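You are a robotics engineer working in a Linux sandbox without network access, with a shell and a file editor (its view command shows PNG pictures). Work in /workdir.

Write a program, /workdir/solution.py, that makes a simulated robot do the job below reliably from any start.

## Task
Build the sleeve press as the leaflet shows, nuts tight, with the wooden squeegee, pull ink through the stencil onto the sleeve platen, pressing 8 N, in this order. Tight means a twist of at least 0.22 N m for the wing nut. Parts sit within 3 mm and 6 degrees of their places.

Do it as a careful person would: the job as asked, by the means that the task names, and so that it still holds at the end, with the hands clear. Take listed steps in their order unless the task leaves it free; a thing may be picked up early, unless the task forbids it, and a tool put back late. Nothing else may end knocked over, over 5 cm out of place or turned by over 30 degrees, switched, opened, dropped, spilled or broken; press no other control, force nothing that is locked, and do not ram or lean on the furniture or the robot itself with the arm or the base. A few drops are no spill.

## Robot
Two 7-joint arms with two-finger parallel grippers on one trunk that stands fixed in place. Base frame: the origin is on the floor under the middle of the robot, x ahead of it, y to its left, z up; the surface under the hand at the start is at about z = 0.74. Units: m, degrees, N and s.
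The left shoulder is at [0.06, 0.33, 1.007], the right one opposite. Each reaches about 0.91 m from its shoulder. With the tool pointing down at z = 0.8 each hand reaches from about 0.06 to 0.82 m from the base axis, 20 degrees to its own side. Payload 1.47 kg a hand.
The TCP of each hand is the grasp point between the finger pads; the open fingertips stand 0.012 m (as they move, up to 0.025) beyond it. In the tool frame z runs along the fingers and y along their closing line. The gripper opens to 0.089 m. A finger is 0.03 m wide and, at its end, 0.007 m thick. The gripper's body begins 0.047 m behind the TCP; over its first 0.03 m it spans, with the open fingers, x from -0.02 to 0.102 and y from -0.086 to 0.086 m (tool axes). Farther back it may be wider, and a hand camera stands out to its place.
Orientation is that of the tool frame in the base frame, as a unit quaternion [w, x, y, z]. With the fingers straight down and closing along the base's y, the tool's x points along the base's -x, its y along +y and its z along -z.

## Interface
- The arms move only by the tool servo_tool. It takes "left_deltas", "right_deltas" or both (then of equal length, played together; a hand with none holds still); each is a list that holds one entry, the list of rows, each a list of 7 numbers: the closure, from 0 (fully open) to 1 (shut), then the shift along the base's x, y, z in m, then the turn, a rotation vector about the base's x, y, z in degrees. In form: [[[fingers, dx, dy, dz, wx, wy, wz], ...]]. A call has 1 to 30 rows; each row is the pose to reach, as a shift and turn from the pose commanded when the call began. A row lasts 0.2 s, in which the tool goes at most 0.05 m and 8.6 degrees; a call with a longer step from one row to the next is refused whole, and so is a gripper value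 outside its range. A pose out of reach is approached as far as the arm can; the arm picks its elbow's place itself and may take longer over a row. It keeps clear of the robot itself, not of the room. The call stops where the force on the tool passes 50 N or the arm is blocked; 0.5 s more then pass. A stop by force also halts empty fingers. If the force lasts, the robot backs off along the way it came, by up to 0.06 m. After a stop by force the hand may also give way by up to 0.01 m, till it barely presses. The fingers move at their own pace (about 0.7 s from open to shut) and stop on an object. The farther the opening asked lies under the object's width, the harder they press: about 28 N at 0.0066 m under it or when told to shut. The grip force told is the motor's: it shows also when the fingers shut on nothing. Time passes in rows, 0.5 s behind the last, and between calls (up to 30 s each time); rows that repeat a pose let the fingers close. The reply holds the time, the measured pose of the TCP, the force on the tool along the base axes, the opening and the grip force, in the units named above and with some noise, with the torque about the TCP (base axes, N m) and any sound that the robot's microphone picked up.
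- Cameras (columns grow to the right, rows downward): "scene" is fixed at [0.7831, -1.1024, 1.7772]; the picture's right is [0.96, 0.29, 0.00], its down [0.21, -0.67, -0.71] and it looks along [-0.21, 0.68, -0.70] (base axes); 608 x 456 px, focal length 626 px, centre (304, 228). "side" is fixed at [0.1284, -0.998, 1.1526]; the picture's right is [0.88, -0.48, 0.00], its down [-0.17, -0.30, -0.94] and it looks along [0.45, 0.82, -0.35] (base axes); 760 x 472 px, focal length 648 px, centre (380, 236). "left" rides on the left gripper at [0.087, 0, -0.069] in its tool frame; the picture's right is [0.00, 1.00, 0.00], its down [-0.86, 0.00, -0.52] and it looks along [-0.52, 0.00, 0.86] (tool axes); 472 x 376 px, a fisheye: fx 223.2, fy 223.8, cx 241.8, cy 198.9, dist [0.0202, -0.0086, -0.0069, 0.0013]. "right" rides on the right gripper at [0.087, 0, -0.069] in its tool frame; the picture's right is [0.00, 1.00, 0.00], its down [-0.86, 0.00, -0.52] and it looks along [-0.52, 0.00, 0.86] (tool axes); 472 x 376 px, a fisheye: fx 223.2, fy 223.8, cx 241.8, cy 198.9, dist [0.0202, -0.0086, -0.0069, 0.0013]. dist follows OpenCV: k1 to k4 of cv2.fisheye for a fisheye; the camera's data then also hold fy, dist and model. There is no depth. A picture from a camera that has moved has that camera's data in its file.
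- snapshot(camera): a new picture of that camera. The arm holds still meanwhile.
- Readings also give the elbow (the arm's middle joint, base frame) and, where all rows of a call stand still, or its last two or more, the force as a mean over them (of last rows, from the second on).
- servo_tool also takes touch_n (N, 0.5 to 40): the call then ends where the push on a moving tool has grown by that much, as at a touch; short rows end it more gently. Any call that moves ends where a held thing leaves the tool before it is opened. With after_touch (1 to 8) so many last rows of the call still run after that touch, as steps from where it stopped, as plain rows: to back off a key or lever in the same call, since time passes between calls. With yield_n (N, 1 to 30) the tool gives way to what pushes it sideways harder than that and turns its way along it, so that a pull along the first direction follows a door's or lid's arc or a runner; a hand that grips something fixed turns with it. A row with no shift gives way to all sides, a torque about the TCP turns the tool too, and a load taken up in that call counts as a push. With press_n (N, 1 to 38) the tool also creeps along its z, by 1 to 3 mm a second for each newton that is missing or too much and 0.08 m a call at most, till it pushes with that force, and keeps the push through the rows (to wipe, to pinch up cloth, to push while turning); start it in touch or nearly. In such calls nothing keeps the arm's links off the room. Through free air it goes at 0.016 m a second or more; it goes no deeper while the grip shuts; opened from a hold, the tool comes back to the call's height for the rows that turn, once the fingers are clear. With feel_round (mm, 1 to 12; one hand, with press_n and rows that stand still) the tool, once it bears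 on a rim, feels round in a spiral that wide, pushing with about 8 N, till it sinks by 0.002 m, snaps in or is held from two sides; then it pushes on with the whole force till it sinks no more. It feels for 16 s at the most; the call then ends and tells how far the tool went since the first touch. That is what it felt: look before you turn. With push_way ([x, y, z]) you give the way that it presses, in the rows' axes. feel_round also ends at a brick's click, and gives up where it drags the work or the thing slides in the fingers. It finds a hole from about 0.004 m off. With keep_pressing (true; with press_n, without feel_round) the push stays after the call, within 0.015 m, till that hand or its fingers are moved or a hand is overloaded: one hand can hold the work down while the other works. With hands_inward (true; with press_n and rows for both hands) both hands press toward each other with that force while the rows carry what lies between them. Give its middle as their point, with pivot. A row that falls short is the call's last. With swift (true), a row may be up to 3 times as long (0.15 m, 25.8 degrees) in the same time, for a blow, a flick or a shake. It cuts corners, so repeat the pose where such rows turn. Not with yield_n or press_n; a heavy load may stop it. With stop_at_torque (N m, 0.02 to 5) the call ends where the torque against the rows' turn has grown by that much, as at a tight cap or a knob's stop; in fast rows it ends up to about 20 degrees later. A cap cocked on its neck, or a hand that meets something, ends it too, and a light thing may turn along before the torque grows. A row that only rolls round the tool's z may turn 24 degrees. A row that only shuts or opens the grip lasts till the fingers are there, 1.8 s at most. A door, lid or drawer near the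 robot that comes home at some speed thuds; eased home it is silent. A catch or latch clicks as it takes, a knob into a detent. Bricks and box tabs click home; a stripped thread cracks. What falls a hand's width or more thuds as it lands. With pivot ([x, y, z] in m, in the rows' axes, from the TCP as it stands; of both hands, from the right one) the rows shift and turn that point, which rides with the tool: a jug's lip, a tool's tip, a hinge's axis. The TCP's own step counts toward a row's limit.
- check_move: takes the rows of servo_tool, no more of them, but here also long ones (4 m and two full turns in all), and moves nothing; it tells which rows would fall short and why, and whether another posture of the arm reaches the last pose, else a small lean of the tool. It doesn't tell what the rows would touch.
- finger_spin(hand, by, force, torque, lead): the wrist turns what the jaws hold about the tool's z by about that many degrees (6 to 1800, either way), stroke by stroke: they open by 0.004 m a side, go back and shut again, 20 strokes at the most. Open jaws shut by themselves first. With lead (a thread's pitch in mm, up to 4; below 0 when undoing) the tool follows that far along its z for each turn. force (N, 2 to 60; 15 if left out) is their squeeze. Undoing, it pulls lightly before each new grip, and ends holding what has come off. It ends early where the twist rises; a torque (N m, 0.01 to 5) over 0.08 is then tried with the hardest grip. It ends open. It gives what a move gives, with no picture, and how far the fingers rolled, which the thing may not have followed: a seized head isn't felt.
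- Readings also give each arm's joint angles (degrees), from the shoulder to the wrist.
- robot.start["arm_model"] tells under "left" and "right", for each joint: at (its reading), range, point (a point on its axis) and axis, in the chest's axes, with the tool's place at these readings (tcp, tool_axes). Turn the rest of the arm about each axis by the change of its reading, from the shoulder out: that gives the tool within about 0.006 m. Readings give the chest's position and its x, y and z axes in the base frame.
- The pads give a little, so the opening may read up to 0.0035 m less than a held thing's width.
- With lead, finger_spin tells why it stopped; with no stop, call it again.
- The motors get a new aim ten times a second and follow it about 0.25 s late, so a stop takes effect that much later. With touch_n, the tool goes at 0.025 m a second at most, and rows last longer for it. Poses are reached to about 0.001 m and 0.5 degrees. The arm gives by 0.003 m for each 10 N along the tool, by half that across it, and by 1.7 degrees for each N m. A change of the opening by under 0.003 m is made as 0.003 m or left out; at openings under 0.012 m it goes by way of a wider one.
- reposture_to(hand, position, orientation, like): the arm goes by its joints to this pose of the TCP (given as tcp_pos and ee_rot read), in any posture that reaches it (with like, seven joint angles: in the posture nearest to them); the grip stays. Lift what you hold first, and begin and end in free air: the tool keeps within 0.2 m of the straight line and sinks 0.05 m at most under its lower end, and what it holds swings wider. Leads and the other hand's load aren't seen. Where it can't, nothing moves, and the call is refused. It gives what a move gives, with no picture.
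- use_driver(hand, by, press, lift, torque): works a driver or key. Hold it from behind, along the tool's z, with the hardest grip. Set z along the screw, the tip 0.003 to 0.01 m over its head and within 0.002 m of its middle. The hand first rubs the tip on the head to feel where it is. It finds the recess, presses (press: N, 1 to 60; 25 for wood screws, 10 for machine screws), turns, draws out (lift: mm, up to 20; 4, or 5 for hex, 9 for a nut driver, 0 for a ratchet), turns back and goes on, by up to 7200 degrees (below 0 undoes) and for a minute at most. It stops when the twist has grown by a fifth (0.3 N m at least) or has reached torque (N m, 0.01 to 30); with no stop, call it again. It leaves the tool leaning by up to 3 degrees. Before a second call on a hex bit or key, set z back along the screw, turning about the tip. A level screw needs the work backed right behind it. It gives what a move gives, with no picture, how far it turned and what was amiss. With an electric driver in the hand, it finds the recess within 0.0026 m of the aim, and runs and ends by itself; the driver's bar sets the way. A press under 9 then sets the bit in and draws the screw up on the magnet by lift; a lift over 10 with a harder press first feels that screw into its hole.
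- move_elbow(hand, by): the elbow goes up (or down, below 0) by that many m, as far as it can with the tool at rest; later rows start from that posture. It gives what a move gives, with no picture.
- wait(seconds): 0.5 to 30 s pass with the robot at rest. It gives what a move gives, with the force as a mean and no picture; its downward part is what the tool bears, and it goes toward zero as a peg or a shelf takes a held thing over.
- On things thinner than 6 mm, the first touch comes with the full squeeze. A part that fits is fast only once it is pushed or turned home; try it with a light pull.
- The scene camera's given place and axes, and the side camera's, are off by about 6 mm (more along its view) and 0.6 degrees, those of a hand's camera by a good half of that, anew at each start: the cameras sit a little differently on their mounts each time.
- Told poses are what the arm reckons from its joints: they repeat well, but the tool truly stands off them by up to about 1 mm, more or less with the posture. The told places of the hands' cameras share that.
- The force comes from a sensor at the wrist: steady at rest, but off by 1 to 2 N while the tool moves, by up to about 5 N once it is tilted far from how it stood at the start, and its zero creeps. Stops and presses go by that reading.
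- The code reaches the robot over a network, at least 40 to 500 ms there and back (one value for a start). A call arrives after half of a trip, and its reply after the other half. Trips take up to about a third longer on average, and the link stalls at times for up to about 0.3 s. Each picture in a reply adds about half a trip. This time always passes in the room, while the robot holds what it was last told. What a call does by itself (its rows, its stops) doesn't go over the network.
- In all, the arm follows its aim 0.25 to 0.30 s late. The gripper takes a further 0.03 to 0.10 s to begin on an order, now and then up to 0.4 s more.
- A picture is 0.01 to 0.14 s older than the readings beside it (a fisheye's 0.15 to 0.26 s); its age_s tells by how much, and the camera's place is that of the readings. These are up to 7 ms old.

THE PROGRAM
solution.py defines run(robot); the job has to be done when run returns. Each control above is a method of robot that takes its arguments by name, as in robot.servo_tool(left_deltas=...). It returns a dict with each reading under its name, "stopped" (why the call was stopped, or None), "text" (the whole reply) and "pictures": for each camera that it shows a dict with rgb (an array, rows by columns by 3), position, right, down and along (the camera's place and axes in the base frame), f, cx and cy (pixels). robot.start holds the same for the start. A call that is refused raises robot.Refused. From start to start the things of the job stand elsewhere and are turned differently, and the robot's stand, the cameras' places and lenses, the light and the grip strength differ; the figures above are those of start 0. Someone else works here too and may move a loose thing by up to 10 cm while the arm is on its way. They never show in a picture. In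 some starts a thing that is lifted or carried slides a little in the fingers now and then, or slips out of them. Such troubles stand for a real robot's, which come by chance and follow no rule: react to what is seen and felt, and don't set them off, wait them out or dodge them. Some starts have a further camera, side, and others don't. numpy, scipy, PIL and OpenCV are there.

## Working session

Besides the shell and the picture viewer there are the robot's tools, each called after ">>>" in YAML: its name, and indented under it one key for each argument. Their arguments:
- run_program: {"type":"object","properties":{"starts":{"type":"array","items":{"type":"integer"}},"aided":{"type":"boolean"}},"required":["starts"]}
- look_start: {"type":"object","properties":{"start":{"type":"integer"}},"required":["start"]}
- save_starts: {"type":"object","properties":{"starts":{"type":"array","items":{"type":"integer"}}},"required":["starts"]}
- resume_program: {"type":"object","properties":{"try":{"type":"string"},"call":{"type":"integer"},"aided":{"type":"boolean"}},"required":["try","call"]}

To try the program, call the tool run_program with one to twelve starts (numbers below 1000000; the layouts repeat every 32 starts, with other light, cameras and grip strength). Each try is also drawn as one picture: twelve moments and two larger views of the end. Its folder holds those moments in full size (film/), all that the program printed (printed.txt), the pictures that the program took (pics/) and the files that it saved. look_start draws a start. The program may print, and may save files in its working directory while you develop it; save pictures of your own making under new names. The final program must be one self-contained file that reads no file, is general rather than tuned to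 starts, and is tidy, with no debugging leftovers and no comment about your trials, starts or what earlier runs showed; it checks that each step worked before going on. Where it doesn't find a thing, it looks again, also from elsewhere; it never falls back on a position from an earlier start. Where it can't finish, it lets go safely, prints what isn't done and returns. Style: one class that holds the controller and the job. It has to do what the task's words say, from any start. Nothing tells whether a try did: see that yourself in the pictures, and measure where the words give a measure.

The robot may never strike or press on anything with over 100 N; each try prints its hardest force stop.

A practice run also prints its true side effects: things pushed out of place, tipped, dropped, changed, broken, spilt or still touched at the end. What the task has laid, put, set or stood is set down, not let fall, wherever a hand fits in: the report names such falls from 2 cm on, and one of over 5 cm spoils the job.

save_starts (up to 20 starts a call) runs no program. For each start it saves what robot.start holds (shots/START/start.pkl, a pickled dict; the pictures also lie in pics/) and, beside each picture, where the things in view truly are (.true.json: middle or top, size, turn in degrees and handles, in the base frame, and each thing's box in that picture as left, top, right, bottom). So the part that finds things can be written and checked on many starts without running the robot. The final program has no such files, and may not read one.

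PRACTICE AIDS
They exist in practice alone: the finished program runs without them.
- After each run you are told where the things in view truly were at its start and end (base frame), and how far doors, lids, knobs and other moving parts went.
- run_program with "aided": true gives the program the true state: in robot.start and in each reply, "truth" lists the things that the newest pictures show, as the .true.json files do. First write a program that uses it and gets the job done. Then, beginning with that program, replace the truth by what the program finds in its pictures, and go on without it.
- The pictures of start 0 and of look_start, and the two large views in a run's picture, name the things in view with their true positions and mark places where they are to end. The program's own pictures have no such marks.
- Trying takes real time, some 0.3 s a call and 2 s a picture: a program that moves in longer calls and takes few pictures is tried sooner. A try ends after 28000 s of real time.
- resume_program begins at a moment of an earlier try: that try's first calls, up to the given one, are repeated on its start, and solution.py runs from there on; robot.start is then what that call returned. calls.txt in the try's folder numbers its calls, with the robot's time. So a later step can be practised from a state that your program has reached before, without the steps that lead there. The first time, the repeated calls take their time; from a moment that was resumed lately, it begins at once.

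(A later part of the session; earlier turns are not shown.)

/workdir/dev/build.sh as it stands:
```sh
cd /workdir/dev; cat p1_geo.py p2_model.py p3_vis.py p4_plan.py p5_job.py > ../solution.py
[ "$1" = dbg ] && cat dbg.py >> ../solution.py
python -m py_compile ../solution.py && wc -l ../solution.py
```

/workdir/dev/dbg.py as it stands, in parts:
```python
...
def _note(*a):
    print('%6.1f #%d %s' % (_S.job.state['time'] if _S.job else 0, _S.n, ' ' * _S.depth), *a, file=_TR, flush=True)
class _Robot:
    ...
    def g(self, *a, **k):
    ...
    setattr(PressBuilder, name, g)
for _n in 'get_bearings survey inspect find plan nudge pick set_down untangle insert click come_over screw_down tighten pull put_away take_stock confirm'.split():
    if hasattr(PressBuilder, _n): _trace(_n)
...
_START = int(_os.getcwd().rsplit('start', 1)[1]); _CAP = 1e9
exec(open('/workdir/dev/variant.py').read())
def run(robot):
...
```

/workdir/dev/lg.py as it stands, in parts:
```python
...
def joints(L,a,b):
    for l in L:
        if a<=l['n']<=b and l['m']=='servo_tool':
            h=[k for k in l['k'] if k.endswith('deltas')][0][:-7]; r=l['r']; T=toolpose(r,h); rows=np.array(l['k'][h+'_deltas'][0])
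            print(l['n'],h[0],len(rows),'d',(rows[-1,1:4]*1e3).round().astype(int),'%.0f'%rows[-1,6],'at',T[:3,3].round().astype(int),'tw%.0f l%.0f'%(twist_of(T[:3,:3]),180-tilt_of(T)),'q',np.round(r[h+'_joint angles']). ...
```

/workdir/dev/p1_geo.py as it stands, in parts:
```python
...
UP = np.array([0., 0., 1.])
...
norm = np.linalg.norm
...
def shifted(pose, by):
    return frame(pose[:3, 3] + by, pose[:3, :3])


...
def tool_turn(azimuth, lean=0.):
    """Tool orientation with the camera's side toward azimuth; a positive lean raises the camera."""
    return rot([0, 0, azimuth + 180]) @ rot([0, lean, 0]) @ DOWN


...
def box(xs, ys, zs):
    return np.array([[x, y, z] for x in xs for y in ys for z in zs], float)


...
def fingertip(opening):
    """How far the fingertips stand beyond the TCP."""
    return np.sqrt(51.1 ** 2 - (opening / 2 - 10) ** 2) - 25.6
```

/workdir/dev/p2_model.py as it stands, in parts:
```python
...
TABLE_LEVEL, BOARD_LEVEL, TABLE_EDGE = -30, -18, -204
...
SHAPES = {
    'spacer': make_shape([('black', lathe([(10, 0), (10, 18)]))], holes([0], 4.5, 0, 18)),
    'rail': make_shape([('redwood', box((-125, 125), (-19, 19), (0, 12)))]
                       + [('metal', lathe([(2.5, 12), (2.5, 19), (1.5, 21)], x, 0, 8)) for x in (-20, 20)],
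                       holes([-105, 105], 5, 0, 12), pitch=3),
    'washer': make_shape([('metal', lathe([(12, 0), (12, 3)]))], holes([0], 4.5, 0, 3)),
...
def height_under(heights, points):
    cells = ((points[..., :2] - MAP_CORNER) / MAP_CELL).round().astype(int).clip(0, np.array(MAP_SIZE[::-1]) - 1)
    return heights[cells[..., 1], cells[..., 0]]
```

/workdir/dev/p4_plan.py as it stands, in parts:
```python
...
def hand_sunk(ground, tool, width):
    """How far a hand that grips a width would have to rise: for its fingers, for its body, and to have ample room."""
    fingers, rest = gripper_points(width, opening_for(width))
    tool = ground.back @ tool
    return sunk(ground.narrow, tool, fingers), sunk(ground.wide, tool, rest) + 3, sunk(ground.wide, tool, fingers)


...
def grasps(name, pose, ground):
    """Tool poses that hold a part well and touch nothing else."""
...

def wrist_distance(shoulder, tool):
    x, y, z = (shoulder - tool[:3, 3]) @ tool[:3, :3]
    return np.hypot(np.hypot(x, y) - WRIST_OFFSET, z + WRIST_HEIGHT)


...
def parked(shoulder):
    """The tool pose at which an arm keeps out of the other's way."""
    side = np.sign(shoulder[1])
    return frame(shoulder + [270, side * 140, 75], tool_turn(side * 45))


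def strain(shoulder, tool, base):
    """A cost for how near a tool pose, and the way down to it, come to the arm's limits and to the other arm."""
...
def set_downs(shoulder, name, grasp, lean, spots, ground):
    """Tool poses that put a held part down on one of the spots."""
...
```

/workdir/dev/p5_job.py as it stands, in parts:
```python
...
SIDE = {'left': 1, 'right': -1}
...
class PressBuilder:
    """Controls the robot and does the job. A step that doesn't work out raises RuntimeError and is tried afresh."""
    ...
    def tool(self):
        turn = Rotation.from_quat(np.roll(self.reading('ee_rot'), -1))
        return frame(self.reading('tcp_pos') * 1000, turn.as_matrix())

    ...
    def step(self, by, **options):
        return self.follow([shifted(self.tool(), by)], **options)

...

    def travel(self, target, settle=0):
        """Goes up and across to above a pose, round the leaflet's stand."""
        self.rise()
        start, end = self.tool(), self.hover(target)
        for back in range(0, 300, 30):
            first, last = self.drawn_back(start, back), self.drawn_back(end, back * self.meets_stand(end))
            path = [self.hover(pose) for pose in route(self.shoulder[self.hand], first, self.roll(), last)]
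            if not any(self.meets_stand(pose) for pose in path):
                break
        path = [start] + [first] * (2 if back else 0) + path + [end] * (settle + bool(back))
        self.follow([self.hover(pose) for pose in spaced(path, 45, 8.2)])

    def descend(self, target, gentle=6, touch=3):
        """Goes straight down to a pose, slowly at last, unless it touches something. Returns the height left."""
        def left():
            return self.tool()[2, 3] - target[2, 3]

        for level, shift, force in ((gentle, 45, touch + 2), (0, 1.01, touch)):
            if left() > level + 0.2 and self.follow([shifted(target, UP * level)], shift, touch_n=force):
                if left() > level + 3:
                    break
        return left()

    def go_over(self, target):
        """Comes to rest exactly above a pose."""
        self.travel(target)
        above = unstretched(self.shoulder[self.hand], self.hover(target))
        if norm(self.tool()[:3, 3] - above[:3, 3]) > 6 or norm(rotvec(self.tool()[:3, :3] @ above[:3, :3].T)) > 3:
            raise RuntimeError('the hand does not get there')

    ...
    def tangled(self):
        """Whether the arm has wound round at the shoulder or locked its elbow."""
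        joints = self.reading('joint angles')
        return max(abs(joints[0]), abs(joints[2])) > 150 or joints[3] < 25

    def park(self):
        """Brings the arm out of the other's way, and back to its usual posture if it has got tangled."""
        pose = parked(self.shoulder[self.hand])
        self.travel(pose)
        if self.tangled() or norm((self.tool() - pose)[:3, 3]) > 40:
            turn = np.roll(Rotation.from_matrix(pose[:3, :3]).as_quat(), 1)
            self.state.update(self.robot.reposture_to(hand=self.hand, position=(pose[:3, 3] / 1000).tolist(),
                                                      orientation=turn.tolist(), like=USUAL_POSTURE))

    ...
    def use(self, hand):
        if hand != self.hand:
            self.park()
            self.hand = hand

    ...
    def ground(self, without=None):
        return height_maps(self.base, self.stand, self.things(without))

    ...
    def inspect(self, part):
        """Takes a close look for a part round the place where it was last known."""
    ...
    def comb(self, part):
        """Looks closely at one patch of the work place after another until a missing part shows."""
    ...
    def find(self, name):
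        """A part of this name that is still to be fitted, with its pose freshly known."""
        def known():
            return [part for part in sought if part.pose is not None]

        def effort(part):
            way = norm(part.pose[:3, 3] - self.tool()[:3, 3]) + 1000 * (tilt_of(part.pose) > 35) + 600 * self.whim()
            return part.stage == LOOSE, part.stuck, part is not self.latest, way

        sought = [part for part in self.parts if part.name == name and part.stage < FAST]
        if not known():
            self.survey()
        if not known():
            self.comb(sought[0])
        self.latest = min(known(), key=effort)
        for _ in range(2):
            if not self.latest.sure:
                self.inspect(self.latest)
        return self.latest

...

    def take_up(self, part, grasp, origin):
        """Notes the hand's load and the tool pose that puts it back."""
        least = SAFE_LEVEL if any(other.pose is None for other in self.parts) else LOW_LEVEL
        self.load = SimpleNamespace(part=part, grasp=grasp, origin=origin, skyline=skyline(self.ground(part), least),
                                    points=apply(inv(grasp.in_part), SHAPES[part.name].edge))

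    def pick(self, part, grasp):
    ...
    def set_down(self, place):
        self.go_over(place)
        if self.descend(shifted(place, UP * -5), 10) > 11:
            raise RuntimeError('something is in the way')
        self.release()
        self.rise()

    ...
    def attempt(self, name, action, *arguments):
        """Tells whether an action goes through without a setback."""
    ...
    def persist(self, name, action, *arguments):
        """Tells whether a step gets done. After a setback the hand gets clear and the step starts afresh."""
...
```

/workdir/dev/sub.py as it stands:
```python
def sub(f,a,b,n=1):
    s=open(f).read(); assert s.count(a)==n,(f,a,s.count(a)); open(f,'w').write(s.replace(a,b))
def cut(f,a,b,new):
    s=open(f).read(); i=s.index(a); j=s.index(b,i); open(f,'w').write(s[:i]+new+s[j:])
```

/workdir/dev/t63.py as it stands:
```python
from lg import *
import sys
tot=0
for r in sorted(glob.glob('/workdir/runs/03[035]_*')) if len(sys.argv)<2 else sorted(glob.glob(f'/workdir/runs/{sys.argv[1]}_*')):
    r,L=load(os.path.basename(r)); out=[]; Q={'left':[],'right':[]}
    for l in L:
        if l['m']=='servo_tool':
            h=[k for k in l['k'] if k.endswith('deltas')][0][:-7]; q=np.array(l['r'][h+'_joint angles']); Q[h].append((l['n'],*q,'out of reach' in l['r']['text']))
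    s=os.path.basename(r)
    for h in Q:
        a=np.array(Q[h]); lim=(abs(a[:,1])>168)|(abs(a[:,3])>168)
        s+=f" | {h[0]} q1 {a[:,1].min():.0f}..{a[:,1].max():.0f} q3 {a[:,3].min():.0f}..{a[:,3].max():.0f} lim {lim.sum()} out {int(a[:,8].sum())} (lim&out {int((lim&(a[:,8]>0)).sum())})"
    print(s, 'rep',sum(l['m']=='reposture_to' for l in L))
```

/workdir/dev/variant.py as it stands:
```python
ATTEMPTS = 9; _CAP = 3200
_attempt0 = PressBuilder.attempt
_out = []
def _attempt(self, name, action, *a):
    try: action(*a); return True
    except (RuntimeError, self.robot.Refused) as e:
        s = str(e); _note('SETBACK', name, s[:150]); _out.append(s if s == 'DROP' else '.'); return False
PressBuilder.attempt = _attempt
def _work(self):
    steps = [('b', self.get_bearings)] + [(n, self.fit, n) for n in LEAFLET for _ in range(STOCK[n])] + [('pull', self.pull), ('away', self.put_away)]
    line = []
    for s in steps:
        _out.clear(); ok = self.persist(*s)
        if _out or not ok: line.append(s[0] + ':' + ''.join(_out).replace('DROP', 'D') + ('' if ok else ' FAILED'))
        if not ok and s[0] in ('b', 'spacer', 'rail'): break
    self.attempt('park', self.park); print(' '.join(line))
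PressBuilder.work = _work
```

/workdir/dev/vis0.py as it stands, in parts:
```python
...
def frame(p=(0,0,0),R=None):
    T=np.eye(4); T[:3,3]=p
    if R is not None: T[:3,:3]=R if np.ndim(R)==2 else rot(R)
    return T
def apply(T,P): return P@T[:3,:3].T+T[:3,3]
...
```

```bash
cd /workdir/dev && for f in p1_geo p2_model p3_vis p4_plan p5_job; do cp $f.py bak_${f}_035.txt; done && python - <<'E'
from sub import *
f='p5_job.py'
sub(f,'''    def travel(self, target, settle=0):
        """Goes up and across to above a pose, round the leaflet's stand."""
''','''    def cross(self, target, settle=0):
        """Goes up and across to above a pose, round the leaflet's stand."""
''')
sub(f,'''    def descend(self, target, gentle=6, touch=3):''','''    def travel(self, target, settle=0):
        """Goes to above a pose; by way of the parking place if the arm gets tangled on the direct way."""
        self.cross(target, settle)
        if self.tangled():
            self.park()
            self.cross(target, settle)

    def descend(self, target, gentle=6, touch=3):''')
sub(f,'''"""Whether the arm has wound round at the shoulder or locked its elbow."""''','''"""Whether the arm has wound round to the stop of a shoulder joint or locked its elbow."""''')
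sub(f,"abs(joints[2])) > 150 or","abs(joints[2])) > 166 or")
sub(f,'''        pose = parked(self.shoulder[self.hand])
        self.travel(pose)
        if self.tangled() or norm(''','''        pose, was_tangled = parked(self.shoulder[self.hand]), self.tangled()
        self.cross(pose)
        if was_tangled or self.tangled() or norm(''')
sub(f,'''        if not known():
            self.comb(sought[0])
''','''        if not known() and name == 'spacer':
            self.sweep_platen()
        if not known():
            self.comb(sought[0])
''')
sub(f,'''    def take_up(self, part, grasp, origin):''','''    def sweep_platen(self):
        """Wipes the loose platen's face with the shut fingers, because a black part doesn't show on it."""
        platen = self.find('platen')
        self.use(min(SIDE, key=lambda hand: norm(platen.pose[:3, 3] - self.shoulder[hand])))
        for start, way in sweeps(self.shoulder[self.hand], platen.pose, self.ground()):
            self.opening[self.hand] = 0
            self.go_over(start)
            if self.descend(start, 25) > 1:
                self.step(way / 3, shift=4, press_n=5, push_way=[0, 0, -1])
            else:
                self.step(way, shift=5, touch_n=6)
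        platen.sure = False

    def take_up(self, part, grasp, origin):''')
f='p4_plan.py'
sub(f,'''def wrist_distance(shoulder, tool):''','''def sweeps(shoulder, platen, ground):
    """Strokes of the shut fingers that cover a level platen's face, toward the end with more room beyond it."""
    def crowd(pose):
        beyond = apply(ground.back @ pose, box((85, 100, 115), (-25, 0, 25), [0]))
        return np.maximum(height_under(ground.wide, beyond), BOARD_LEVEL).mean() + 50 * (beyond[:, 0].min() < -165)

    pose = min((platen, platen @ frame(turn=180 * UP)), key=crowd)
    for y in (-13, 13):
        starts = [pose @ frame((-75, y, 14.5 + fingertip(0)), tool_turn(turn)) for turn in (90, 270)]
        start, way = min(starts, key=lambda tool: strain(shoulder, tool, ground.base)), 145 * pose[:3, 0]
        if max(hand_sunk(ground, shifted(start, way * k / 5), 0)[1] for k in range(6)) < 0:
            yield start, way


def wrist_distance(shoulder, tool):''')
E
sed -n '/def sweep_platen/,/platen.sure/p' p5_job.py; python t60.py 02 03 2>&1 | awk '{print $2}' | sort | uniq -c; cat t60.py | head
```

```text
    def sweep_platen(self):
        """Wipes the loose platen's face with the shut fingers, because a black part doesn't show on it."""
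        platen = self.find('platen')
        self.use(min(SIDE, key=lambda hand: norm(platen.pose[:3, 3] - self.shoulder[hand])))
        for start, way in sweeps(self.shoulder[self.hand], platen.pose, self.ground()):
            self.opening[self.hand] = 0
            self.go_over(start)
            if self.descend(start, 25) > 1:
                self.step(way / 3, shift=4, press_n=5, push_way=[0, 0, -1])
            else:
                self.step(way, shift=5, touch_n=6)
        platen.sure = False
# real slips: where along the carry
from lg import *
import sys
for run in sys.argv[1:]:
  for d in sorted(glob.glob(f'/workdir/runs/{run}_start*')):
    try: r,L=load(d.split('/')[-1])
    except Exception: continue
    tr=open(d+'/trace.txt').read(); 
    import re
    for m in re.finditer(r'#(\d+) +SETBACK (\w+) .*(left the tool|slipped out)',tr) if 'SETBACK' in tr else re.finditer(r'#(\d+) +!! (pick|insert|set_down|pull) .*(left the tool|slipped out)',tr):
```

```bash
cd /workdir/dev && python - <<'E'
from sub import *
sub('p5_job.py',"self.step(way / 3, shift=4, press_n=5","self.step(-way / 5, shift=4, press_n=5")
sub('p4_plan.py',"cover a level platen's face","cover the platen's face")
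sub('dbg.py',"take_stock confirm'.split()","take_stock confirm sweep_platen comb park'.split()")
s=open('variant_nat.txt').read()
s+='''
def _work2(self):
    self.persist('b', self.get_bearings)
    platen = [p for p in self.parts if p.name == 'platen'][0]; self.inspect(platen); rng = np.random.default_rng(_START)
    def put(name, x):
        part = self.find(name); ground = self.ground(part)
        spot = apply(platen.pose, [x, rng.uniform(-14, 14), 12])
        G = sorted((g for g in grasps(name, part.pose, ground)), key=lambda g: g.cost + strain(self.shoulder['right'], g.tool, self.base)); g = G[0]; g.hand = 'right'
        self.use('right'); self.pick(part, g)
        place = next(set_downs(self.shoulder['right'], name, g, g.lean, [spot], self.ground(part)), None)
        if place is None:
            place = shifted(g.tool, spot - apply(part.pose, SHAPES[name].centre)); place[2, 3] = g.tool[2, 3] + spot[2] - apply(part.pose, SHAPES[name].points)[:, 2].min() + 2
        self.set_down(place); _note('PUT', name)
    self.attempt('put', put, 'spacer', [-62, -20, 25, 62][_START % 4]) or [self.attempt('c', m) for m in (self.let_go, self.rise)]
    for k in range(2):
        _out.clear(); print(self.persist('spacer', self.fit, 'spacer'), len(_out))
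    self.attempt('park', self.park)
if 479 <= _START <= 482: PressBuilder.work = _work2; _CAP = 1500
'''
open('variant.py','w').write(s)
E
bash build.sh dbg
```

```text
1917 ../solution.py
```

>>> run_program:
  starts: [467,474,391,479,480,481,482,483,484,485,486,497]
  aided: true

```text
start 467: the program ran to its end; ended at 1827 s after 1036 calls; force stops 0; side effects: none; picture: runs/036_start467/film.png
truly, at the start (base frame, m): rail spacer middle [0.538, -0.307, 0.761], turned -86.0 degrees; rail washer middle [0.681, -0.355, 0.762], turned -90.0 degrees; rail spacer middle [0.485, -0.356, 0.761], turned 146.0 degrees; rail washer middle [0.681, -0.411, 0.762], turned -90.0 degrees; register rail middle [0.845, -0.292, 0.759], turned 160.0 degrees; platen riser middle [0.621, -0.287, 0.761], turned -90.0 degrees; sleeve platen middle [0.5, -0.198, 0.758], turned 90.0 degrees; sleeve screen middle [0.665, 0.365, 0.769], turned -90.0 degrees; wing nut middle [0.451, -0.429, 0.75], turned 57.0 degrees; screen pad middle [0.509, 0.373, 0.767], turned -68.0 degrees; wing nut middle [0.579, -0.452, 0.749], turned -31.0 degrees; screen pad middle [0.455, 0.407, 0.767], turned 176.0 degrees; register fork middle [0.58, 0.217, 0.76], turned -73.0 degrees; wooden squeegee middle [0.661, 0.22, 0.789], turned -90.0 degrees; press base middle [0.621, 0.01, 0.783], turned -90.0 degrees; press board middle [0.621, 0.01, 0.755], turned -90.0 degrees
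truly, at the end (base frame, m): rail spacer middle [0.725, -0.094, 0.779], turned -94.0 degrees; rail washer middle [0.725, -0.095, 0.801], turned -87.0 degrees; rail washer middle [0.726, 0.115, 0.801], turned -39.0 degrees; register rail middle [0.726, 0.011, 0.798], turned -90.0 degrees; sleeve platen middle [0.616, 0.01, 0.793], turned 90.0 degrees; sleeve screen middle [0.627, 0.01, 0.809], turned -90.0 degrees; wing nut middle [0.726, 0.115, 0.813], turned 153.0 degrees; screen pad middle [0.511, -0.045, 0.792], turned -76.0 degrees; wing nut middle [0.725, -0.095, 0.813], turned -47.0 degrees; screen pad middle [0.512, 0.065, 0.792], turned -87.0 degrees; register fork middle [0.726, 0.011, 0.811], turned 90.0 degrees; wooden squeegee middle [0.662, 0.221, 0.789], turned -89.0 degrees
wing nut tightened with 0.42 N m
wing nut tightened with 0.53 N m
stroke pulled with 7.9 N; 100% of the print shows
nut:..... pad:.
t=1827 calls=1036 pics=205 cpu=110 mem=275

start 474: the program ran to its end; ended at 1476 s after 905 calls; force stops 0; side effects: none; picture: runs/036_start474/film.png
truly, at the start (base frame, m): rail spacer middle [0.495, -0.432, 0.761], turned 110.0 degrees; rail washer middle [0.631, -0.355, 0.762], turned -90.0 degrees; rail spacer middle [0.451, -0.434, 0.761], turned -95.0 degrees; rail washer middle [0.631, -0.411, 0.762], turned -90.0 degrees; register rail middle [0.696, -0.295, 0.762], turned -90.0 degrees; platen riser middle [0.571, -0.287, 0.761], turned -90.0 degrees; sleeve platen middle [0.536, -0.214, 0.758], turned 90.0 degrees; sleeve screen middle [0.615, 0.365, 0.769], turned -90.0 degrees; wing nut middle [0.566, -0.437, 0.76], turned 24.0 degrees; screen pad middle [0.519, 0.261, 0.767], turned -14.0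 degrees; wing nut middle [0.547, -0.376, 0.76], turned -15.0 degrees; screen pad middle [0.429, 0.307, 0.767], turned -138.0 degrees; register fork middle [0.416, 0.367, 0.76], turned -99.0 degrees; wooden squeegee middle [0.522, 0.467, 0.777], turned -1.0 degrees; press base middle [0.571, 0.01, 0.783], turned -90.0 degrees; press board middle [0.571, 0.01, 0.755], turned -90.0 degrees
truly, at the end (base frame, m): rail spacer middle [0.676, -0.094, 0.779], turned 115.0 degrees; rail washer middle [0.675, -0.094, 0.802], turned -89.0 degrees; rail spacer middle [0.676, 0.116, 0.779], turned -111.0 degrees; rail washer middle [0.676, 0.115, 0.801], turned -124.0 degrees; register rail middle [0.676, 0.01, 0.798], turned 90.0 degrees; platen riser middle [0.567, 0.011, 0.779], turned -90.0 degrees; sleeve platen middle [0.566, 0.011, 0.793], turned 90.0 degrees; sleeve screen middle [0.576, 0.01, 0.809], turned -90.0 degrees; wing nut middle [0.675, 0.116, 0.813], turned 165.0 degrees; screen pad middle [0.462, -0.045, 0.792], turned 78.0 degrees; wing nut middle [0.676, -0.094, 0.813], turned -125.0 degrees; screen pad middle [0.462, 0.065, 0.792], turned 98.0 degrees; register fork middle [0.676, 0.01, 0.812], turned -90.0 degrees; wooden squeegee middle [0.523, 0.468, 0.777], turned -2.0 degrees
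wing nut tightened with 0.66 N m
wing nut tightened with 0.41 N m
stroke pulled with 8.0 N; 99% of the print shows
rail:.
t=1476 calls=905 pics=164 cpu=79 mem=273

start 391: the program ran to its end; ended at 1561 s after 942 calls; force stops 0; side effects: none; picture: runs/036_start391/film.png
truly, at the start (base frame, m): rail spacer middle [0.55, -0.368, 0.761], turned -176.0 degrees; rail washer middle [0.631, -0.305, 0.762], turned -90.0 degrees; rail spacer middle [0.408, -0.057, 0.761], turned -86.0 degrees; rail washer middle [0.631, -0.361, 0.762], turned -90.0 degrees; register rail middle [0.696, -0.245, 0.762], turned -90.0 degrees; platen riser middle [0.459, -0.281, 0.761], turned -116.0 degrees; sleeve platen middle [0.571, -0.148, 0.758], turned -90.0 degrees; sleeve screen middle [0.615, 0.415, 0.769], turned -90.0 degrees; wing nut middle [0.578, -0.293, 0.76], turned -179.0 degrees; screen pad middle [0.411, -0.01, 0.767], turned 5.0 degrees; wing nut middle [0.409, -0.171, 0.76], turned -2.0 degrees; screen pad middle [0.453, 0.374, 0.767], turned -55.0 degrees; register fork middle [0.393, 0.323, 0.748], turned -91.0 degrees; wooden squeegee middle [0.561, 0.258, 0.789], turned 87.0 degrees; press base middle [0.571, 0.06, 0.783], turned -90.0 degrees; press board middle [0.571, 0.06, 0.755], turned -90.0 degrees
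truly, at the end (base frame, m): rail spacer middle [0.676, 0.166, 0.779], turned -130.0 degrees; rail washer middle [0.676, -0.044, 0.802], turned -88.0 degrees; rail spacer middle [0.676, -0.045, 0.779], turned -97.0 degrees; rail washer middle [0.676, 0.165, 0.802], turned -61.0 degrees; register rail middle [0.675, 0.06, 0.798], turned -90.0 degrees; platen riser middle [0.567, 0.06, 0.779], turned -90.0 degrees; sleeve platen middle [0.566, 0.061, 0.793], turned -90.0 degrees; sleeve screen middle [0.576, 0.06, 0.809], turned -90.0 degrees; wing nut middle [0.675, 0.165, 0.813], turned -117.0 degrees; screen pad middle [0.462, 0.005, 0.792], turned -63.0 degrees; wing nut middle [0.676, -0.045, 0.813], turned 63.0 degrees; screen pad middle [0.461, 0.115, 0.792], turned 98.0 degrees; register fork middle [0.675, 0.06, 0.812], turned 90.0 degrees; wooden squeegee middle [0.562, 0.259, 0.789], turned 87.0 degrees
wing nut tightened with 0.43 N m
wing nut tightened with 0.46 N m
stroke pulled with 8.3 N; 99% of the print shows
nut:.
t=1561 calls=942 pics=170 cpu=83 mem=275

start 479: the program ran to its end; ended at 551 s after 269 calls; force stops 0; side effects: none; picture: runs/036_start479/film.png
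truly, at the start (base frame, m): rail spacer middle [0.347, -0.192, 0.761], turned 75.0 degrees; rail washer middle [0.531, -0.305, 0.762], turned -90.0 degrees; rail spacer middle [0.462, -0.288, 0.761], turned 30.0 degrees; rail washer middle [0.531, -0.361, 0.762], turned -90.0 degrees; register rail middle [0.596, -0.245, 0.762], turned -90.0 degrees; platen riser middle [0.438, -0.384, 0.761], turned 101.0 degrees; sleeve platen middle [0.471, -0.148, 0.758], turned -90.0 degrees; sleeve screen middle [0.515, 0.415, 0.769], turned -90.0 degrees; wing nut middle [0.423, -0.233, 0.76], turned 5.0 degrees; screen pad middle [0.291, 0.449, 0.755], turned -176.0 degrees; wing nut middle [0.333, -0.297, 0.76], turned -114.0 degrees; screen pad middle [0.402, 0.229, 0.767], turned 73.0 degrees; register fork middle [0.413, 0.304, 0.76], turned 177.0 degrees; wooden squeegee middle [0.326, 0.395, 0.789], turned -8.0 degrees; press base middle [0.471, 0.06, 0.783], turned -90.0 degrees; press board middle [0.471, 0.06, 0.755], turned -90.0 degrees
truly, at the end (base frame, m): rail spacer middle [0.574, -0.045, 0.779], turned 84.0 degrees; rail washer middle [0.531, -0.305, 0.762], turned -90.0 degrees; rail spacer middle [0.574, 0.165, 0.779], turned 176.0 degrees; rail washer middle [0.531, -0.361, 0.762], turned -90.0 degrees; register rail middle [0.61, -0.246, 0.762], turned -97.0 degrees; platen riser middle [0.438, -0.384, 0.761], turned 101.0 degrees; sleeve platen middle [0.47, -0.148, 0.758], turned -90.0 degrees; sleeve screen middle [0.515, 0.415, 0.769], turned -90.0 degrees; wing nut middle [0.42, -0.233, 0.76], turned 5.0 degrees; screen pad middle [0.291, 0.449, 0.755], turned -176.0 degrees; wing nut middle [0.332, -0.299, 0.76], turned -114.0 degrees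; screen pad middle [0.401, 0.229, 0.767], turned 162.0 degrees; register fork middle [0.413, 0.304, 0.76], turned 177.0 degrees; wooden squeegee middle [0.326, 0.395, 0.789], turned -8.0 degrees; red t-shirt middle [0.51, -0.637, 0.766], its own corners (two of the hem, then the upper outer ends) [[0.502, -0.655, 0.741], [0.561, -0.621, 0.741], [0.597, -0.599, 0.745], [0.437, -0.703, 0.741]], the middle of its top edge [0.625, -0.637, 0.741], 24% lying open
True 1
True 4
t=551 calls=269 pics=82 cpu=84 mem=273

start 480: the program ran to its end; ended at 686 s after 349 calls; force stops 0; side effects: none; picture: runs/036_start480/film.png
truly, at the start (base frame, m): rail spacer middle [0.388, -0.295, 0.761], turned 10.0 degrees; rail washer middle [0.581, -0.455, 0.762], turned -90.0 degrees; rail spacer middle [0.38, -0.399, 0.761], turned -22.0 degrees; rail washer middle [0.581, -0.511, 0.762], turned -90.0 degrees; register rail middle [0.745, -0.399, 0.759], turned -22.0 degrees; platen riser middle [0.521, -0.387, 0.761], turned -90.0 degrees; sleeve platen middle [0.521, -0.298, 0.758], turned -90.0 degrees; sleeve screen middle [0.565, 0.265, 0.769], turned -90.0 degrees; wing nut middle [0.529, -0.522, 0.76], turned -140.0 degrees; screen pad middle [0.355, -0.048, 0.767], turned 102.0 degrees; wing nut middle [0.387, -0.482, 0.76], turned 144.0 degrees; screen pad middle [0.372, 0.152, 0.767], turned -39.0 degrees; register fork middle [0.381, 0.296, 0.76], turned -54.0 degrees; wooden squeegee middle [0.477, 0.139, 0.789], turned 23.0 degrees; press base middle [0.521, -0.09, 0.783], turned -90.0 degrees; press board middle [0.521, -0.09, 0.755], turned -90.0 degrees
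truly, at the end (base frame, m): rail spacer middle [0.625, -0.194, 0.779], turned 15.0 degrees; rail washer middle [0.581, -0.455, 0.762], turned -90.0 degrees; rail spacer middle [0.625, 0.016, 0.779], turned -157.0 degrees; rail washer middle [0.581, -0.511, 0.762], turned -90.0 degrees; register rail middle [0.745, -0.399, 0.759], turned -22.0 degrees; platen riser middle [0.521, -0.387, 0.761], turned -90.0 degrees; sleeve platen middle [0.521, -0.298, 0.758], turned -90.0 degrees; sleeve screen middle [0.565, 0.265, 0.769], turned -90.0 degrees; wing nut middle [0.531, -0.52, 0.76], turned -140.0 degrees; screen pad middle [0.356, -0.045, 0.767], turned 66.0 degrees; wing nut middle [0.389, -0.483, 0.76], turned 144.0 degrees; screen pad middle [0.373, 0.153, 0.767], turned 41.0 degrees; register fork middle [0.381, 0.296, 0.76], turned -54.0 degrees; wooden squeegee middle [0.477, 0.139, 0.789], turned 23.0 degrees
True 2
True 1
t=686 calls=349 pics=114 cpu=96 mem=275

start 481: the program ran to its end; ended at 494 s after 237 calls; force stops 0; side effects: none; picture: runs/036_start481/film.png
truly, at the start (base frame, m): rail spacer middle [0.478, -0.277, 0.761], turned -113.0 degrees; rail washer middle [0.631, -0.355, 0.762], turned -90.0 degrees; rail spacer middle [0.377, -0.357, 0.749], turned 99.0 degrees; rail washer middle [0.631, -0.411, 0.762], turned -90.0 degrees; register rail middle [0.696, -0.295, 0.762], turned -90.0 degrees; platen riser middle [0.571, -0.287, 0.761], turned -90.0 degrees; sleeve platen middle [0.571, -0.198, 0.758], turned -90.0 degrees; sleeve screen middle [0.615, 0.365, 0.769], turned -90.0 degrees; wing nut middle [0.401, -0.156, 0.75], turned 68.0 degrees; screen pad middle [0.412, -0.087, 0.767], turned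 -41.0 degrees; wing nut middle [0.454, -0.425, 0.76], turned 32.0 degrees; screen pad middle [0.525, 0.198, 0.767], turned -39.0 degrees; register fork middle [0.417, 0.395, 0.76], turned 101.0 degrees; wooden squeegee middle [0.407, 0.305, 0.789], turned 85.0 degrees; press base middle [0.571, 0.01, 0.783], turned -90.0 degrees; press board middle [0.571, 0.01, 0.755], turned -90.0 degrees
truly, at the end (base frame, m): rail spacer middle [0.676, 0.116, 0.779], turned 55.0 degrees; rail washer middle [0.631, -0.355, 0.762], turned -90.0 degrees; rail spacer middle [0.674, -0.095, 0.779], turned -93.0 degrees; rail washer middle [0.631, -0.411, 0.762], turned -90.0 degrees; register rail middle [0.696, -0.295, 0.762], turned -90.0 degrees; platen riser middle [0.571, -0.287, 0.761], turned -90.0 degrees; sleeve platen middle [0.571, -0.198, 0.758], turned -90.0 degrees; sleeve screen middle [0.615, 0.365, 0.769], turned -90.0 degrees; wing nut middle [0.401, -0.156, 0.75], turned 68.0 degrees; screen pad middle [0.414, -0.089, 0.767], turned -47.0 degrees; wing nut middle [0.456, -0.424, 0.76], turned 32.0 degrees; screen pad middle [0.526, 0.197, 0.767], turned -47.0 degrees; register fork middle [0.417, 0.395, 0.76], turned 101.0 degrees; wooden squeegee middle [0.407, 0.305, 0.789], turned 85.0 degrees
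True 1
True 0
t=494 calls=237 pics=66 cpu=61 mem=274

start 482: the program ran to its end; ended at 400 s after 216 calls; force stops 0; side effects: none; picture: runs/036_start482/film.png
truly, at the start (base frame, m): rail spacer middle [0.412, -0.309, 0.761], turned 129.0 degrees; rail washer middle [0.481, -0.305, 0.762], turned -90.0 degrees; rail spacer middle [0.348, -0.376, 0.761], turned -163.0 degrees; rail washer middle [0.481, -0.361, 0.762], turned -90.0 degrees; register rail middle [0.546, -0.245, 0.762], turned -90.0 degrees; platen riser middle [0.421, -0.237, 0.761], turned -90.0 degrees; sleeve platen middle [0.429, -0.162, 0.758], turned 82.0 degrees; sleeve screen middle [0.465, 0.415, 0.769], turned -90.0 degrees; wing nut middle [0.407, -0.366, 0.76], turned -42.0 degrees; screen pad middle [0.232, 0.448, 0.755], turned 174.0 degrees; wing nut middle [0.26, -0.16, 0.76], turned -127.0 degrees; screen pad middle [0.3, 0.576, 0.755], turned -99.0 degrees; register fork middle [0.298, 0.371, 0.76], turned -170.0 degrees; wooden squeegee middle [0.331, 0.253, 0.789], turned 46.0 degrees; press base middle [0.421, 0.06, 0.783], turned -90.0 degrees; press board middle [0.421, 0.06, 0.755], turned -90.0 degrees
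truly, at the end (base frame, m): rail spacer middle [0.526, 0.164, 0.779], turned 48.0 degrees; rail washer middle [0.481, -0.305, 0.762], turned -90.0 degrees; rail spacer middle [0.525, -0.045, 0.779], turned -176.0 degrees; rail washer middle [0.481, -0.361, 0.762], turned -90.0 degrees; register rail middle [0.546, -0.245, 0.762], turned -90.0 degrees; platen riser middle [0.421, -0.237, 0.761], turned -90.0 degrees; sleeve platen middle [0.429, -0.162, 0.758], turned 82.0 degrees; sleeve screen middle [0.465, 0.415, 0.769], turned -90.0 degrees; wing nut middle [0.409, -0.368, 0.76], turned -42.0 degrees; screen pad middle [0.232, 0.448, 0.755], turned 174.0 degrees; wing nut middle [0.258, -0.162, 0.759], turned -127.0 degrees; screen pad middle [0.3, 0.576, 0.755], turned -99.0 degrees; register fork middle [0.298, 0.371, 0.76], turned -170.0 degrees; wooden squeegee middle [0.331, 0.253, 0.789], turned 46.0 degrees; red t-shirt middle [0.46, -0.637, 0.766], its own corners (two of the hem, then the upper outer ends) [[0.452, -0.655, 0.741], [0.511, -0.621, 0.741], [0.547, -0.599, 0.745], [0.387, -0.703, 0.741]], the middle of its top edge [0.575, -0.637, 0.741], 24% lying open
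True 1
True 0
t=400 calls=216 pics=61 cpu=55 mem=274

start 483: the program ran to its end; ended at 1539 s after 885 calls; force stops 0; side effects: none; picture: runs/036_start483/film.png
truly, at the start (base frame, m): rail spacer middle [0.317, -0.3, 0.761], turned -170.0 degrees; rail washer middle [0.531, -0.305, 0.762], turned -90.0 degrees; rail spacer middle [0.44, -0.318, 0.761], turned 162.0 degrees; rail washer middle [0.531, -0.361, 0.762], turned -90.0 degrees; register rail middle [0.596, -0.245, 0.762], turned -90.0 degrees; platen riser middle [0.487, -0.31, 0.761], turned 0.0 degrees; sleeve platen middle [0.471, -0.148, 0.758], turned -90.0 degrees; sleeve screen middle [0.515, 0.415, 0.769], turned -90.0 degrees; wing nut middle [0.297, -0.086, 0.749], turned 128.0 degrees; screen pad middle [0.335, 0.24, 0.767], turned 169.0 degrees; wing nut middle [0.382, -0.28, 0.76], turned -74.0 degrees; screen pad middle [0.368, 0.49, 0.767], turned -122.0 degrees; register fork middle [0.349, 0.362, 0.76], turned -73.0 degrees; wooden squeegee middle [0.449, 0.271, 0.789], turned 142.0 degrees; press base middle [0.471, 0.06, 0.783], turned -90.0 degrees; press board middle [0.471, 0.06, 0.755], turned -90.0 degrees
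truly, at the end (base frame, m): rail spacer middle [0.577, 0.165, 0.779], turned -165.0 degrees; rail washer middle [0.576, -0.045, 0.801], turned -90.0 degrees; rail spacer middle [0.576, -0.045, 0.779], turned 160.0 degrees; rail washer middle [0.577, 0.165, 0.801], turned -59.0 degrees; register rail middle [0.577, 0.06, 0.798], turned -90.0 degrees; platen riser middle [0.466, 0.061, 0.779], turned -90.0 degrees; sleeve platen middle [0.467, 0.06, 0.793], turned -90.0 degrees; sleeve screen middle [0.475, 0.06, 0.809], turned -90.0 degrees; wing nut middle [0.576, -0.045, 0.813], turned -71.0 degrees; screen pad middle [0.362, 0.005, 0.792], turned 127.0 degrees; wing nut middle [0.576, 0.165, 0.813], turned -167.0 degrees; screen pad middle [0.362, 0.115, 0.792], turned 122.0 degrees; register fork middle [0.577, 0.06, 0.811], turned 90.0 degrees; wooden squeegee middle [0.449, 0.272, 0.789], turned 143.0 degrees; red t-shirt middle [0.51, -0.637, 0.766], its own corners (two of the hem, then the upper outer ends) [[0.503, -0.655, 0.741], [0.561, -0.621, 0.741], [0.597, -0.599, 0.745], [0.437, -0.703, 0.741]], the middle of its top edge [0.625, -0.636, 0.741], 24% lying open
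wing nut tightened with 0.43 N m
wing nut tightened with 0.41 N m
stroke pulled with 9.5 N; 100% of the print shows
rail:.
t=1538 calls=885 pics=160 cpu=71 mem=274

start 484: the program ran to its end; ended at 1798 s after 909 calls; force stops 0; side effects: none; picture: runs/036_start484/film.png
truly, at the start (base frame, m): rail spacer middle [0.325, 0.035, 0.749], turned 101.0 degrees; rail washer middle [0.581, -0.305, 0.762], turned -90.0 degrees; rail spacer middle [0.395, -0.263, 0.761], turned 85.0 degrees; rail washer middle [0.581, -0.361, 0.762], turned -90.0 degrees; register rail middle [0.646, -0.245, 0.762], turned -90.0 degrees; platen riser middle [0.503, -0.225, 0.761], turned -70.0 degrees; sleeve platen middle [0.521, -0.148, 0.758], turned -90.0 degrees; sleeve screen middle [0.565, 0.415, 0.769], turned -90.0 degrees; wing nut middle [0.384, -0.33, 0.76], turned -28.0 degrees; screen pad middle [0.371, 0.337, 0.767], turned 89.0 degrees; wing nut middle [0.488, -0.401, 0.749], turned 136.0 degrees; screen pad middle [0.355, 0.418, 0.767], turned 125.0 degrees; register fork middle [0.378, 0.515, 0.757], turned -64.0 degrees; wooden squeegee middle [0.442, 0.276, 0.789], turned -95.0 degrees; press base middle [0.521, 0.06, 0.783], turned -90.0 degrees; press board middle [0.521, 0.06, 0.755], turned -90.0 degrees
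truly, at the end (base frame, m): rail spacer middle [0.626, 0.165, 0.779], turned 65.0 degrees; rail washer middle [0.626, -0.045, 0.802], turned -90.0 degrees; rail spacer middle [0.626, -0.045, 0.779], turned 138.0 degrees; rail washer middle [0.626, 0.165, 0.801], turned -63.0 degrees; register rail middle [0.625, 0.061, 0.798], turned 90.0 degrees; sleeve platen middle [0.516, 0.061, 0.793], turned -90.0 degrees; sleeve screen middle [0.525, 0.06, 0.809], turned -90.0 degrees; wing nut middle [0.625, -0.045, 0.813], turned -121.0 degrees; screen pad middle [0.411, 0.005, 0.792], turned 53.0 degrees; wing nut middle [0.625, 0.165, 0.813], turned 64.0 degrees; screen pad middle [0.411, 0.115, 0.792], turned 123.0 degrees; register fork middle [0.625, 0.061, 0.812], turned -90.0 degrees; wooden squeegee middle [0.444, 0.276, 0.789], turned -95.0 degrees; red t-shirt middle [0.56, -0.637, 0.766], its own corners (two of the hem, then the upper outer ends) [[0.552, -0.655, 0.741], [0.611, -0.621, 0.741], [0.647, -0.599, 0.745], [0.487, -0.703, 0.741]], the middle of its top edge [0.675, -0.637, 0.741], 24% lying open
wing nut tightened with 0.51 N m
wing nut tightened with 0.53 N m
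stroke pulled with 8.5 N; 99% of the print shows
spacer:.
t=1798 calls=909 pics=171 cpu=95 mem=274

start 485: the program ran to its end; ended at 1462 s after 917 calls; force stops 0; side effects: none; picture: runs/036_start485/film.png
truly, at the start (base frame, m): rail spacer middle [0.59, -0.42, 0.761], turned 124.0 degrees; rail washer middle [0.631, -0.405, 0.762], turned -90.0 degrees; rail spacer middle [0.409, -0.33, 0.761], turned -76.0 degrees; rail washer middle [0.631, -0.461, 0.762], turned -90.0 degrees; register rail middle [0.696, -0.345, 0.762], turned -90.0 degrees; platen riser middle [0.571, -0.337, 0.761], turned -90.0 degrees; sleeve platen middle [0.571, -0.248, 0.758], turned -90.0 degrees; sleeve screen middle [0.615, 0.315, 0.769], turned -90.0 degrees; wing nut middle [0.41, -0.389, 0.76], turned 139.0 degrees; screen pad middle [0.427, 0.133, 0.767], turned -19.0 degrees; wing nut middle [0.492, -0.487, 0.76], turned 150.0 degrees; screen pad middle [0.405, 0.357, 0.767], turned -64.0 degrees; register fork middle [0.403, 0.237, 0.758], turned -165.0 degrees; wooden squeegee middle [0.536, 0.145, 0.789], turned 148.0 degrees; press base middle [0.571, -0.04, 0.783], turned -90.0 degrees; press board middle [0.571, -0.04, 0.755], turned -90.0 degrees
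truly, at the end (base frame, m): rail spacer middle [0.676, 0.064, 0.779], turned 125.0 degrees; rail washer middle [0.677, -0.145, 0.802], turned -91.0 degrees; rail spacer middle [0.677, -0.146, 0.779], turned -86.0 degrees; rail washer middle [0.677, 0.064, 0.801], turned -89.0 degrees; register rail middle [0.676, -0.04, 0.798], turned -90.0 degrees; platen riser middle [0.567, -0.041, 0.779], turned -90.0 degrees; sleeve platen middle [0.567, -0.041, 0.793], turned -90.0 degrees; sleeve screen middle [0.576, -0.041, 0.809], turned -90.0 degrees; wing nut middle [0.676, -0.145, 0.813], turned -180.0 degrees; screen pad middle [0.462, -0.095, 0.792], turned 90.0 degrees; wing nut middle [0.676, 0.065, 0.813], turned 164.0 degrees; screen pad middle [0.462, 0.015, 0.792], turned 95.0 degrees; register fork middle [0.676, -0.04, 0.812], turned 91.0 degrees; wooden squeegee middle [0.536, 0.144, 0.789], turned 148.0 degrees
wing nut tightened with 0.43 N m
wing nut tightened with 0.41 N m
stroke pulled with 8.3 N; 99% of the print shows
spacer:.
t=1462 calls=917 pics=164 cpu=75 mem=273

start 486: the program ran to its end; ended at 1518 s after 894 calls; force stops 0; side effects: none; picture: runs/036_start486/film.png
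truly, at the start (base frame, m): rail spacer middle [0.325, -0.002, 0.749], turned -87.0 degrees; rail washer middle [0.581, -0.305, 0.762], turned -90.0 degrees; rail spacer middle [0.373, -0.369, 0.761], turned 151.0 degrees; rail washer middle [0.581, -0.361, 0.762], turned -90.0 degrees; register rail middle [0.646, -0.245, 0.762], turned -90.0 degrees; platen riser middle [0.503, -0.233, 0.761], turned -90.0 degrees; sleeve platen middle [0.521, -0.148, 0.758], turned -90.0 degrees; sleeve screen middle [0.565, 0.415, 0.769], turned -90.0 degrees; wing nut middle [0.361, -0.205, 0.76], turned 164.0 degrees; screen pad middle [0.42, 0.5, 0.767], turned -131.0 degrees; wing nut middle [0.522, -0.384, 0.76], turned -97.0 degrees; screen pad middle [0.395, 0.355, 0.767], turned 75.0 degrees; register fork middle [0.346, 0.472, 0.757], turned -47.0 degrees; wooden squeegee middle [0.441, 0.278, 0.789], turned 169.0 degrees; press base middle [0.521, 0.06, 0.783], turned -90.0 degrees; press board middle [0.521, 0.06, 0.755], turned -90.0 degrees
truly, at the end (base frame, m): rail spacer middle [0.626, 0.165, 0.779], turned 31.0 degrees; rail washer middle [0.624, -0.044, 0.801], turned -90.0 degrees; rail spacer middle [0.625, -0.045, 0.779], turned 147.0 degrees; rail washer middle [0.625, 0.165, 0.801], turned -68.0 degrees; register rail middle [0.625, 0.061, 0.798], turned 90.0 degrees; platen riser middle [0.516, 0.061, 0.779], turned -90.0 degrees; sleeve platen middle [0.516, 0.061, 0.793], turned -90.0 degrees; sleeve screen middle [0.525, 0.06, 0.809], turned -90.0 degrees; wing nut middle [0.624, -0.045, 0.813], turned 107.0 degrees; screen pad middle [0.411, 0.116, 0.792], turned 124.0 degrees; wing nut middle [0.625, 0.165, 0.813], turned -108.0 degrees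; screen pad middle [0.411, 0.006, 0.792], turned -103.0 degrees; register fork middle [0.625, 0.061, 0.811], turned 90.0 degrees; wooden squeegee middle [0.441, 0.278, 0.789], turned 169.0 degrees; red t-shirt middle [0.56, -0.637, 0.766], its own corners (two of the hem, then the upper outer ends) [[0.553, -0.655, 0.741], [0.611, -0.621, 0.741], [0.647, -0.599, 0.745], [0.487, -0.703, 0.741]], the middle of its top edge [0.675, -0.636, 0.741], 24% lying open
wing nut tightened with 0.41 N m
wing nut tightened with 0.44 N m
stroke pulled with 7.2 N; 96% of the print shows
spacer:.
t=1518 calls=894 pics=171 cpu=89 mem=273

start 497: the program ran to its end; ended at 1806 s after 917 calls; force stops 0; side effects: none; picture: runs/036_start497/film.png
truly, at the start (base frame, m): rail spacer middle [0.528, -0.431, 0.761], turned -115.0 degrees; rail washer middle [0.681, -0.455, 0.762], turned -90.0 degrees; rail spacer middle [0.476, -0.45, 0.761], turned 6.0 degrees; rail washer middle [0.681, -0.511, 0.762], turned -90.0 degrees; register rail middle [0.746, -0.395, 0.762], turned -90.0 degrees; platen riser middle [0.621, -0.387, 0.761], turned -90.0 degrees; sleeve platen middle [0.621, -0.298, 0.758], turned -90.0 degrees; sleeve screen middle [0.665, 0.265, 0.769], turned -90.0 degrees; wing nut middle [0.555, -0.507, 0.76], turned 156.0 degrees; screen pad middle [0.516, 0.158, 0.767], turned -63.0 degrees; wing nut middle [0.452, -0.521, 0.752], turned 69.0 degrees; screen pad middle [0.578, 0.139, 0.767], turned 41.0 degrees; register fork middle [0.472, 0.248, 0.76], turned -123.0 degrees; wooden squeegee middle [0.64, 0.079, 0.789], turned -2.0 degrees; press base middle [0.621, -0.09, 0.783], turned -90.0 degrees; press board middle [0.621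, -0.09, 0.755], turned -90.0 degrees
truly, at the end (base frame, m): rail spacer middle [0.726, -0.196, 0.779], turned -103.0 degrees; rail washer middle [0.726, -0.196, 0.801], turned -90.0 degrees; rail spacer middle [0.727, 0.015, 0.779], turned 34.0 degrees; rail washer middle [0.726, 0.014, 0.801], turned -60.0 degrees; register rail middle [0.727, -0.09, 0.798], turned 90.0 degrees; platen riser middle [0.618, -0.091, 0.779], turned -90.0 degrees; sleeve platen middle [0.617, -0.091, 0.793], turned -90.0 degrees; sleeve screen middle [0.627, -0.091, 0.809], turned -90.0 degrees; wing nut middle [0.726, -0.195, 0.813], turned 154.0 degrees; screen pad middle [0.512, -0.035, 0.792], turned 105.0 degrees; wing nut middle [0.726, 0.015, 0.813], turned 5.0 degrees; screen pad middle [0.512, -0.145, 0.792], turned 97.0 degrees; register fork middle [0.727, -0.09, 0.811], turned 89.0 degrees; wooden squeegee middle [0.641, 0.08, 0.789], turned -3.0 degrees
wing nut tightened with 0.63 N m
wing nut tightened with 0.50 N m
stroke pulled with 7.9 N; 100% of the print shows

t=1806 calls=917 pics=163 cpu=103 mem=274
```

```bash
cd /workdir/dev; grep -H "SETBACK\|sweep_platen\|comb " ../runs/036_start*/trace.txt | sed 's/.*runs.036_start//; s/.trace.txt//; s/; the commanded.*//' | cut -c1-130; python t63.py 036; python t60.py 036
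```

```text
391: 567.4 #345  SETBACK nut it found no way there; nothing moved
467: 536.0 #304  SETBACK nut the grip missed
467: 568.0 #323  SETBACK nut the grip missed
467: 596.5 #341  SETBACK nut the grip missed
467: 675.7 #371  SETBACK nut it lies awkwardly
467: 704.2 #392  SETBACK nut stopped in row 1 (right hand): the held thing left the tool
467:1540.1 #865  SETBACK pad the grip missed
474: 284.1 #165  SETBACK rail it does not sit in its place
479: 173.0 #87  SETBACK spacer it is not where it was
479: 264.0 #137   sweep_platen
479: 316.4 #147   comb spacer?
479: 352.6 #170  SETBACK spacer the grip missed
479: 378.7 #187  SETBACK spacer the grip missed
479: 404.6 #204  SETBACK spacer the grip missed
479: 486.4 #234  SETBACK spacer it lies awkwardly
480: 175.1 #88  SETBACK spacer it is not where it was
480: 200.2 #104  SETBACK spacer the grip missed
480: 339.4 #185   sweep_platen
480: 402.1 #195   comb spacer?
480: 513.8 #281   !! comb it is not to be seen
480: 513.8 #281  SETBACK spacer it is not to be seen
480: 544.6 #298   sweep_platen
480: 604.8 #307   comb spacer?
481: 172.3 #88  SETBACK spacer it is not where it was
481: 304.7 #161   sweep_platen
481: 373.8 #171   comb spacer?
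482: 151.2 #87  SETBACK spacer it is not where it was
482: 226.9 #137   sweep_platen
482: 289.8 #147   comb spacer?
483: 278.5 #152  SETBACK rail stopped in row 6 (right hand): the held thing left the tool
484: 159.3 #73  SETBACK spacer stopped in row 9 (right hand): the held thing left the tool
485: 140.8 #75  SETBACK spacer stopped in row 4 (right hand): the held thing left the tool
486: 179.2 #101  SETBACK spacer it is not where it was
036_start391 | l q1 -85..63 q3 -85..70 lim 0 out 0 (lim&out 0) | r q1 -24..175 q3 -154..46 lim 2 out 0 (lim&out 0) rep 1
036_start467 | l q1 -154..32 q3 -18..149 lim 0 out 0 (lim&out 0) | r q1 -19..175 q3 -131..33 lim 1 out 1 (lim&out 1) rep 1
036_start474 | l q1 -128..47 q3 -30..128 lim 0 out 0 (lim&out 0) | r q1 -26..82 q3 -108..34 lim 0 out 0 (lim&out 0) rep 0
036_start479 | l q1 -118..7 q3 -9..134 lim 0 out 0 (lim&out 0) | r q1 -34..29 q3 -22..62 lim 0 out 0 (lim&out 0) rep 0
036_start480 | l q1 -126..38 q3 -25..137 lim 0 out 0 (lim&out 0) | r q1 -14..175 q3 -143..13 lim 1 out 1 (lim&out 1) rep 1
036_start481 | l q1 -48..39 q3 -24..43 lim 0 out 0 (lim&out 0) | r q1 -20..62 q3 -47..24 lim 0 out 0 (lim&out 0) rep 0
036_start482 | l q1 86..157 q3 -152..-81 lim 0 out 0 (lim&out 0) | r q1 -112..26 q3 -23..120 lim 0 out 0 (lim&out 0) rep 0
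036_start483 | l q1 -124..68 q3 -102..124 lim 0 out 0 (lim&out 0) | r q1 -41..65 q3 -51..70 lim 0 out 0 (lim&out 0) rep 0
036_start484 | l q1 -66..70 q3 -118..31 lim 0 out 0 (lim&out 0) | r q1 -132..31 q3 -19..150 lim 0 out 0 (lim&out 0) rep 0
036_start485 | l q1 -144..47 q3 -29..142 lim 0 out 0 (lim&out 0) | r q1 -24..77 q3 -116..22 lim 0 out 0 (lim&out 0) rep 0
036_start486 | l q1 -137..91 q3 -117..139 lim 0 out 0 (lim&out 0) | r q1 -61..67 q3 -48..62 lim 0 out 0 (lim&out 0) rep 0
036_start497 | l q1 -145..42 q3 -24..150 lim 0 out 0 (lim&out 0) | r q1 -42..167 q3 -122..37 lim 0 out 0 (lim&out 0) rep 1
036/467 nut w10 from [-37, -453] at [-42, -456, 62]
036/483 rail w38 from [126, -305] at [134, -133, 99]
036/484 spacer w20 from [-126, -322] at [105, -140, 101]
036/485 spacer w20 from [-161, -289] at [105, -70, 100]
```

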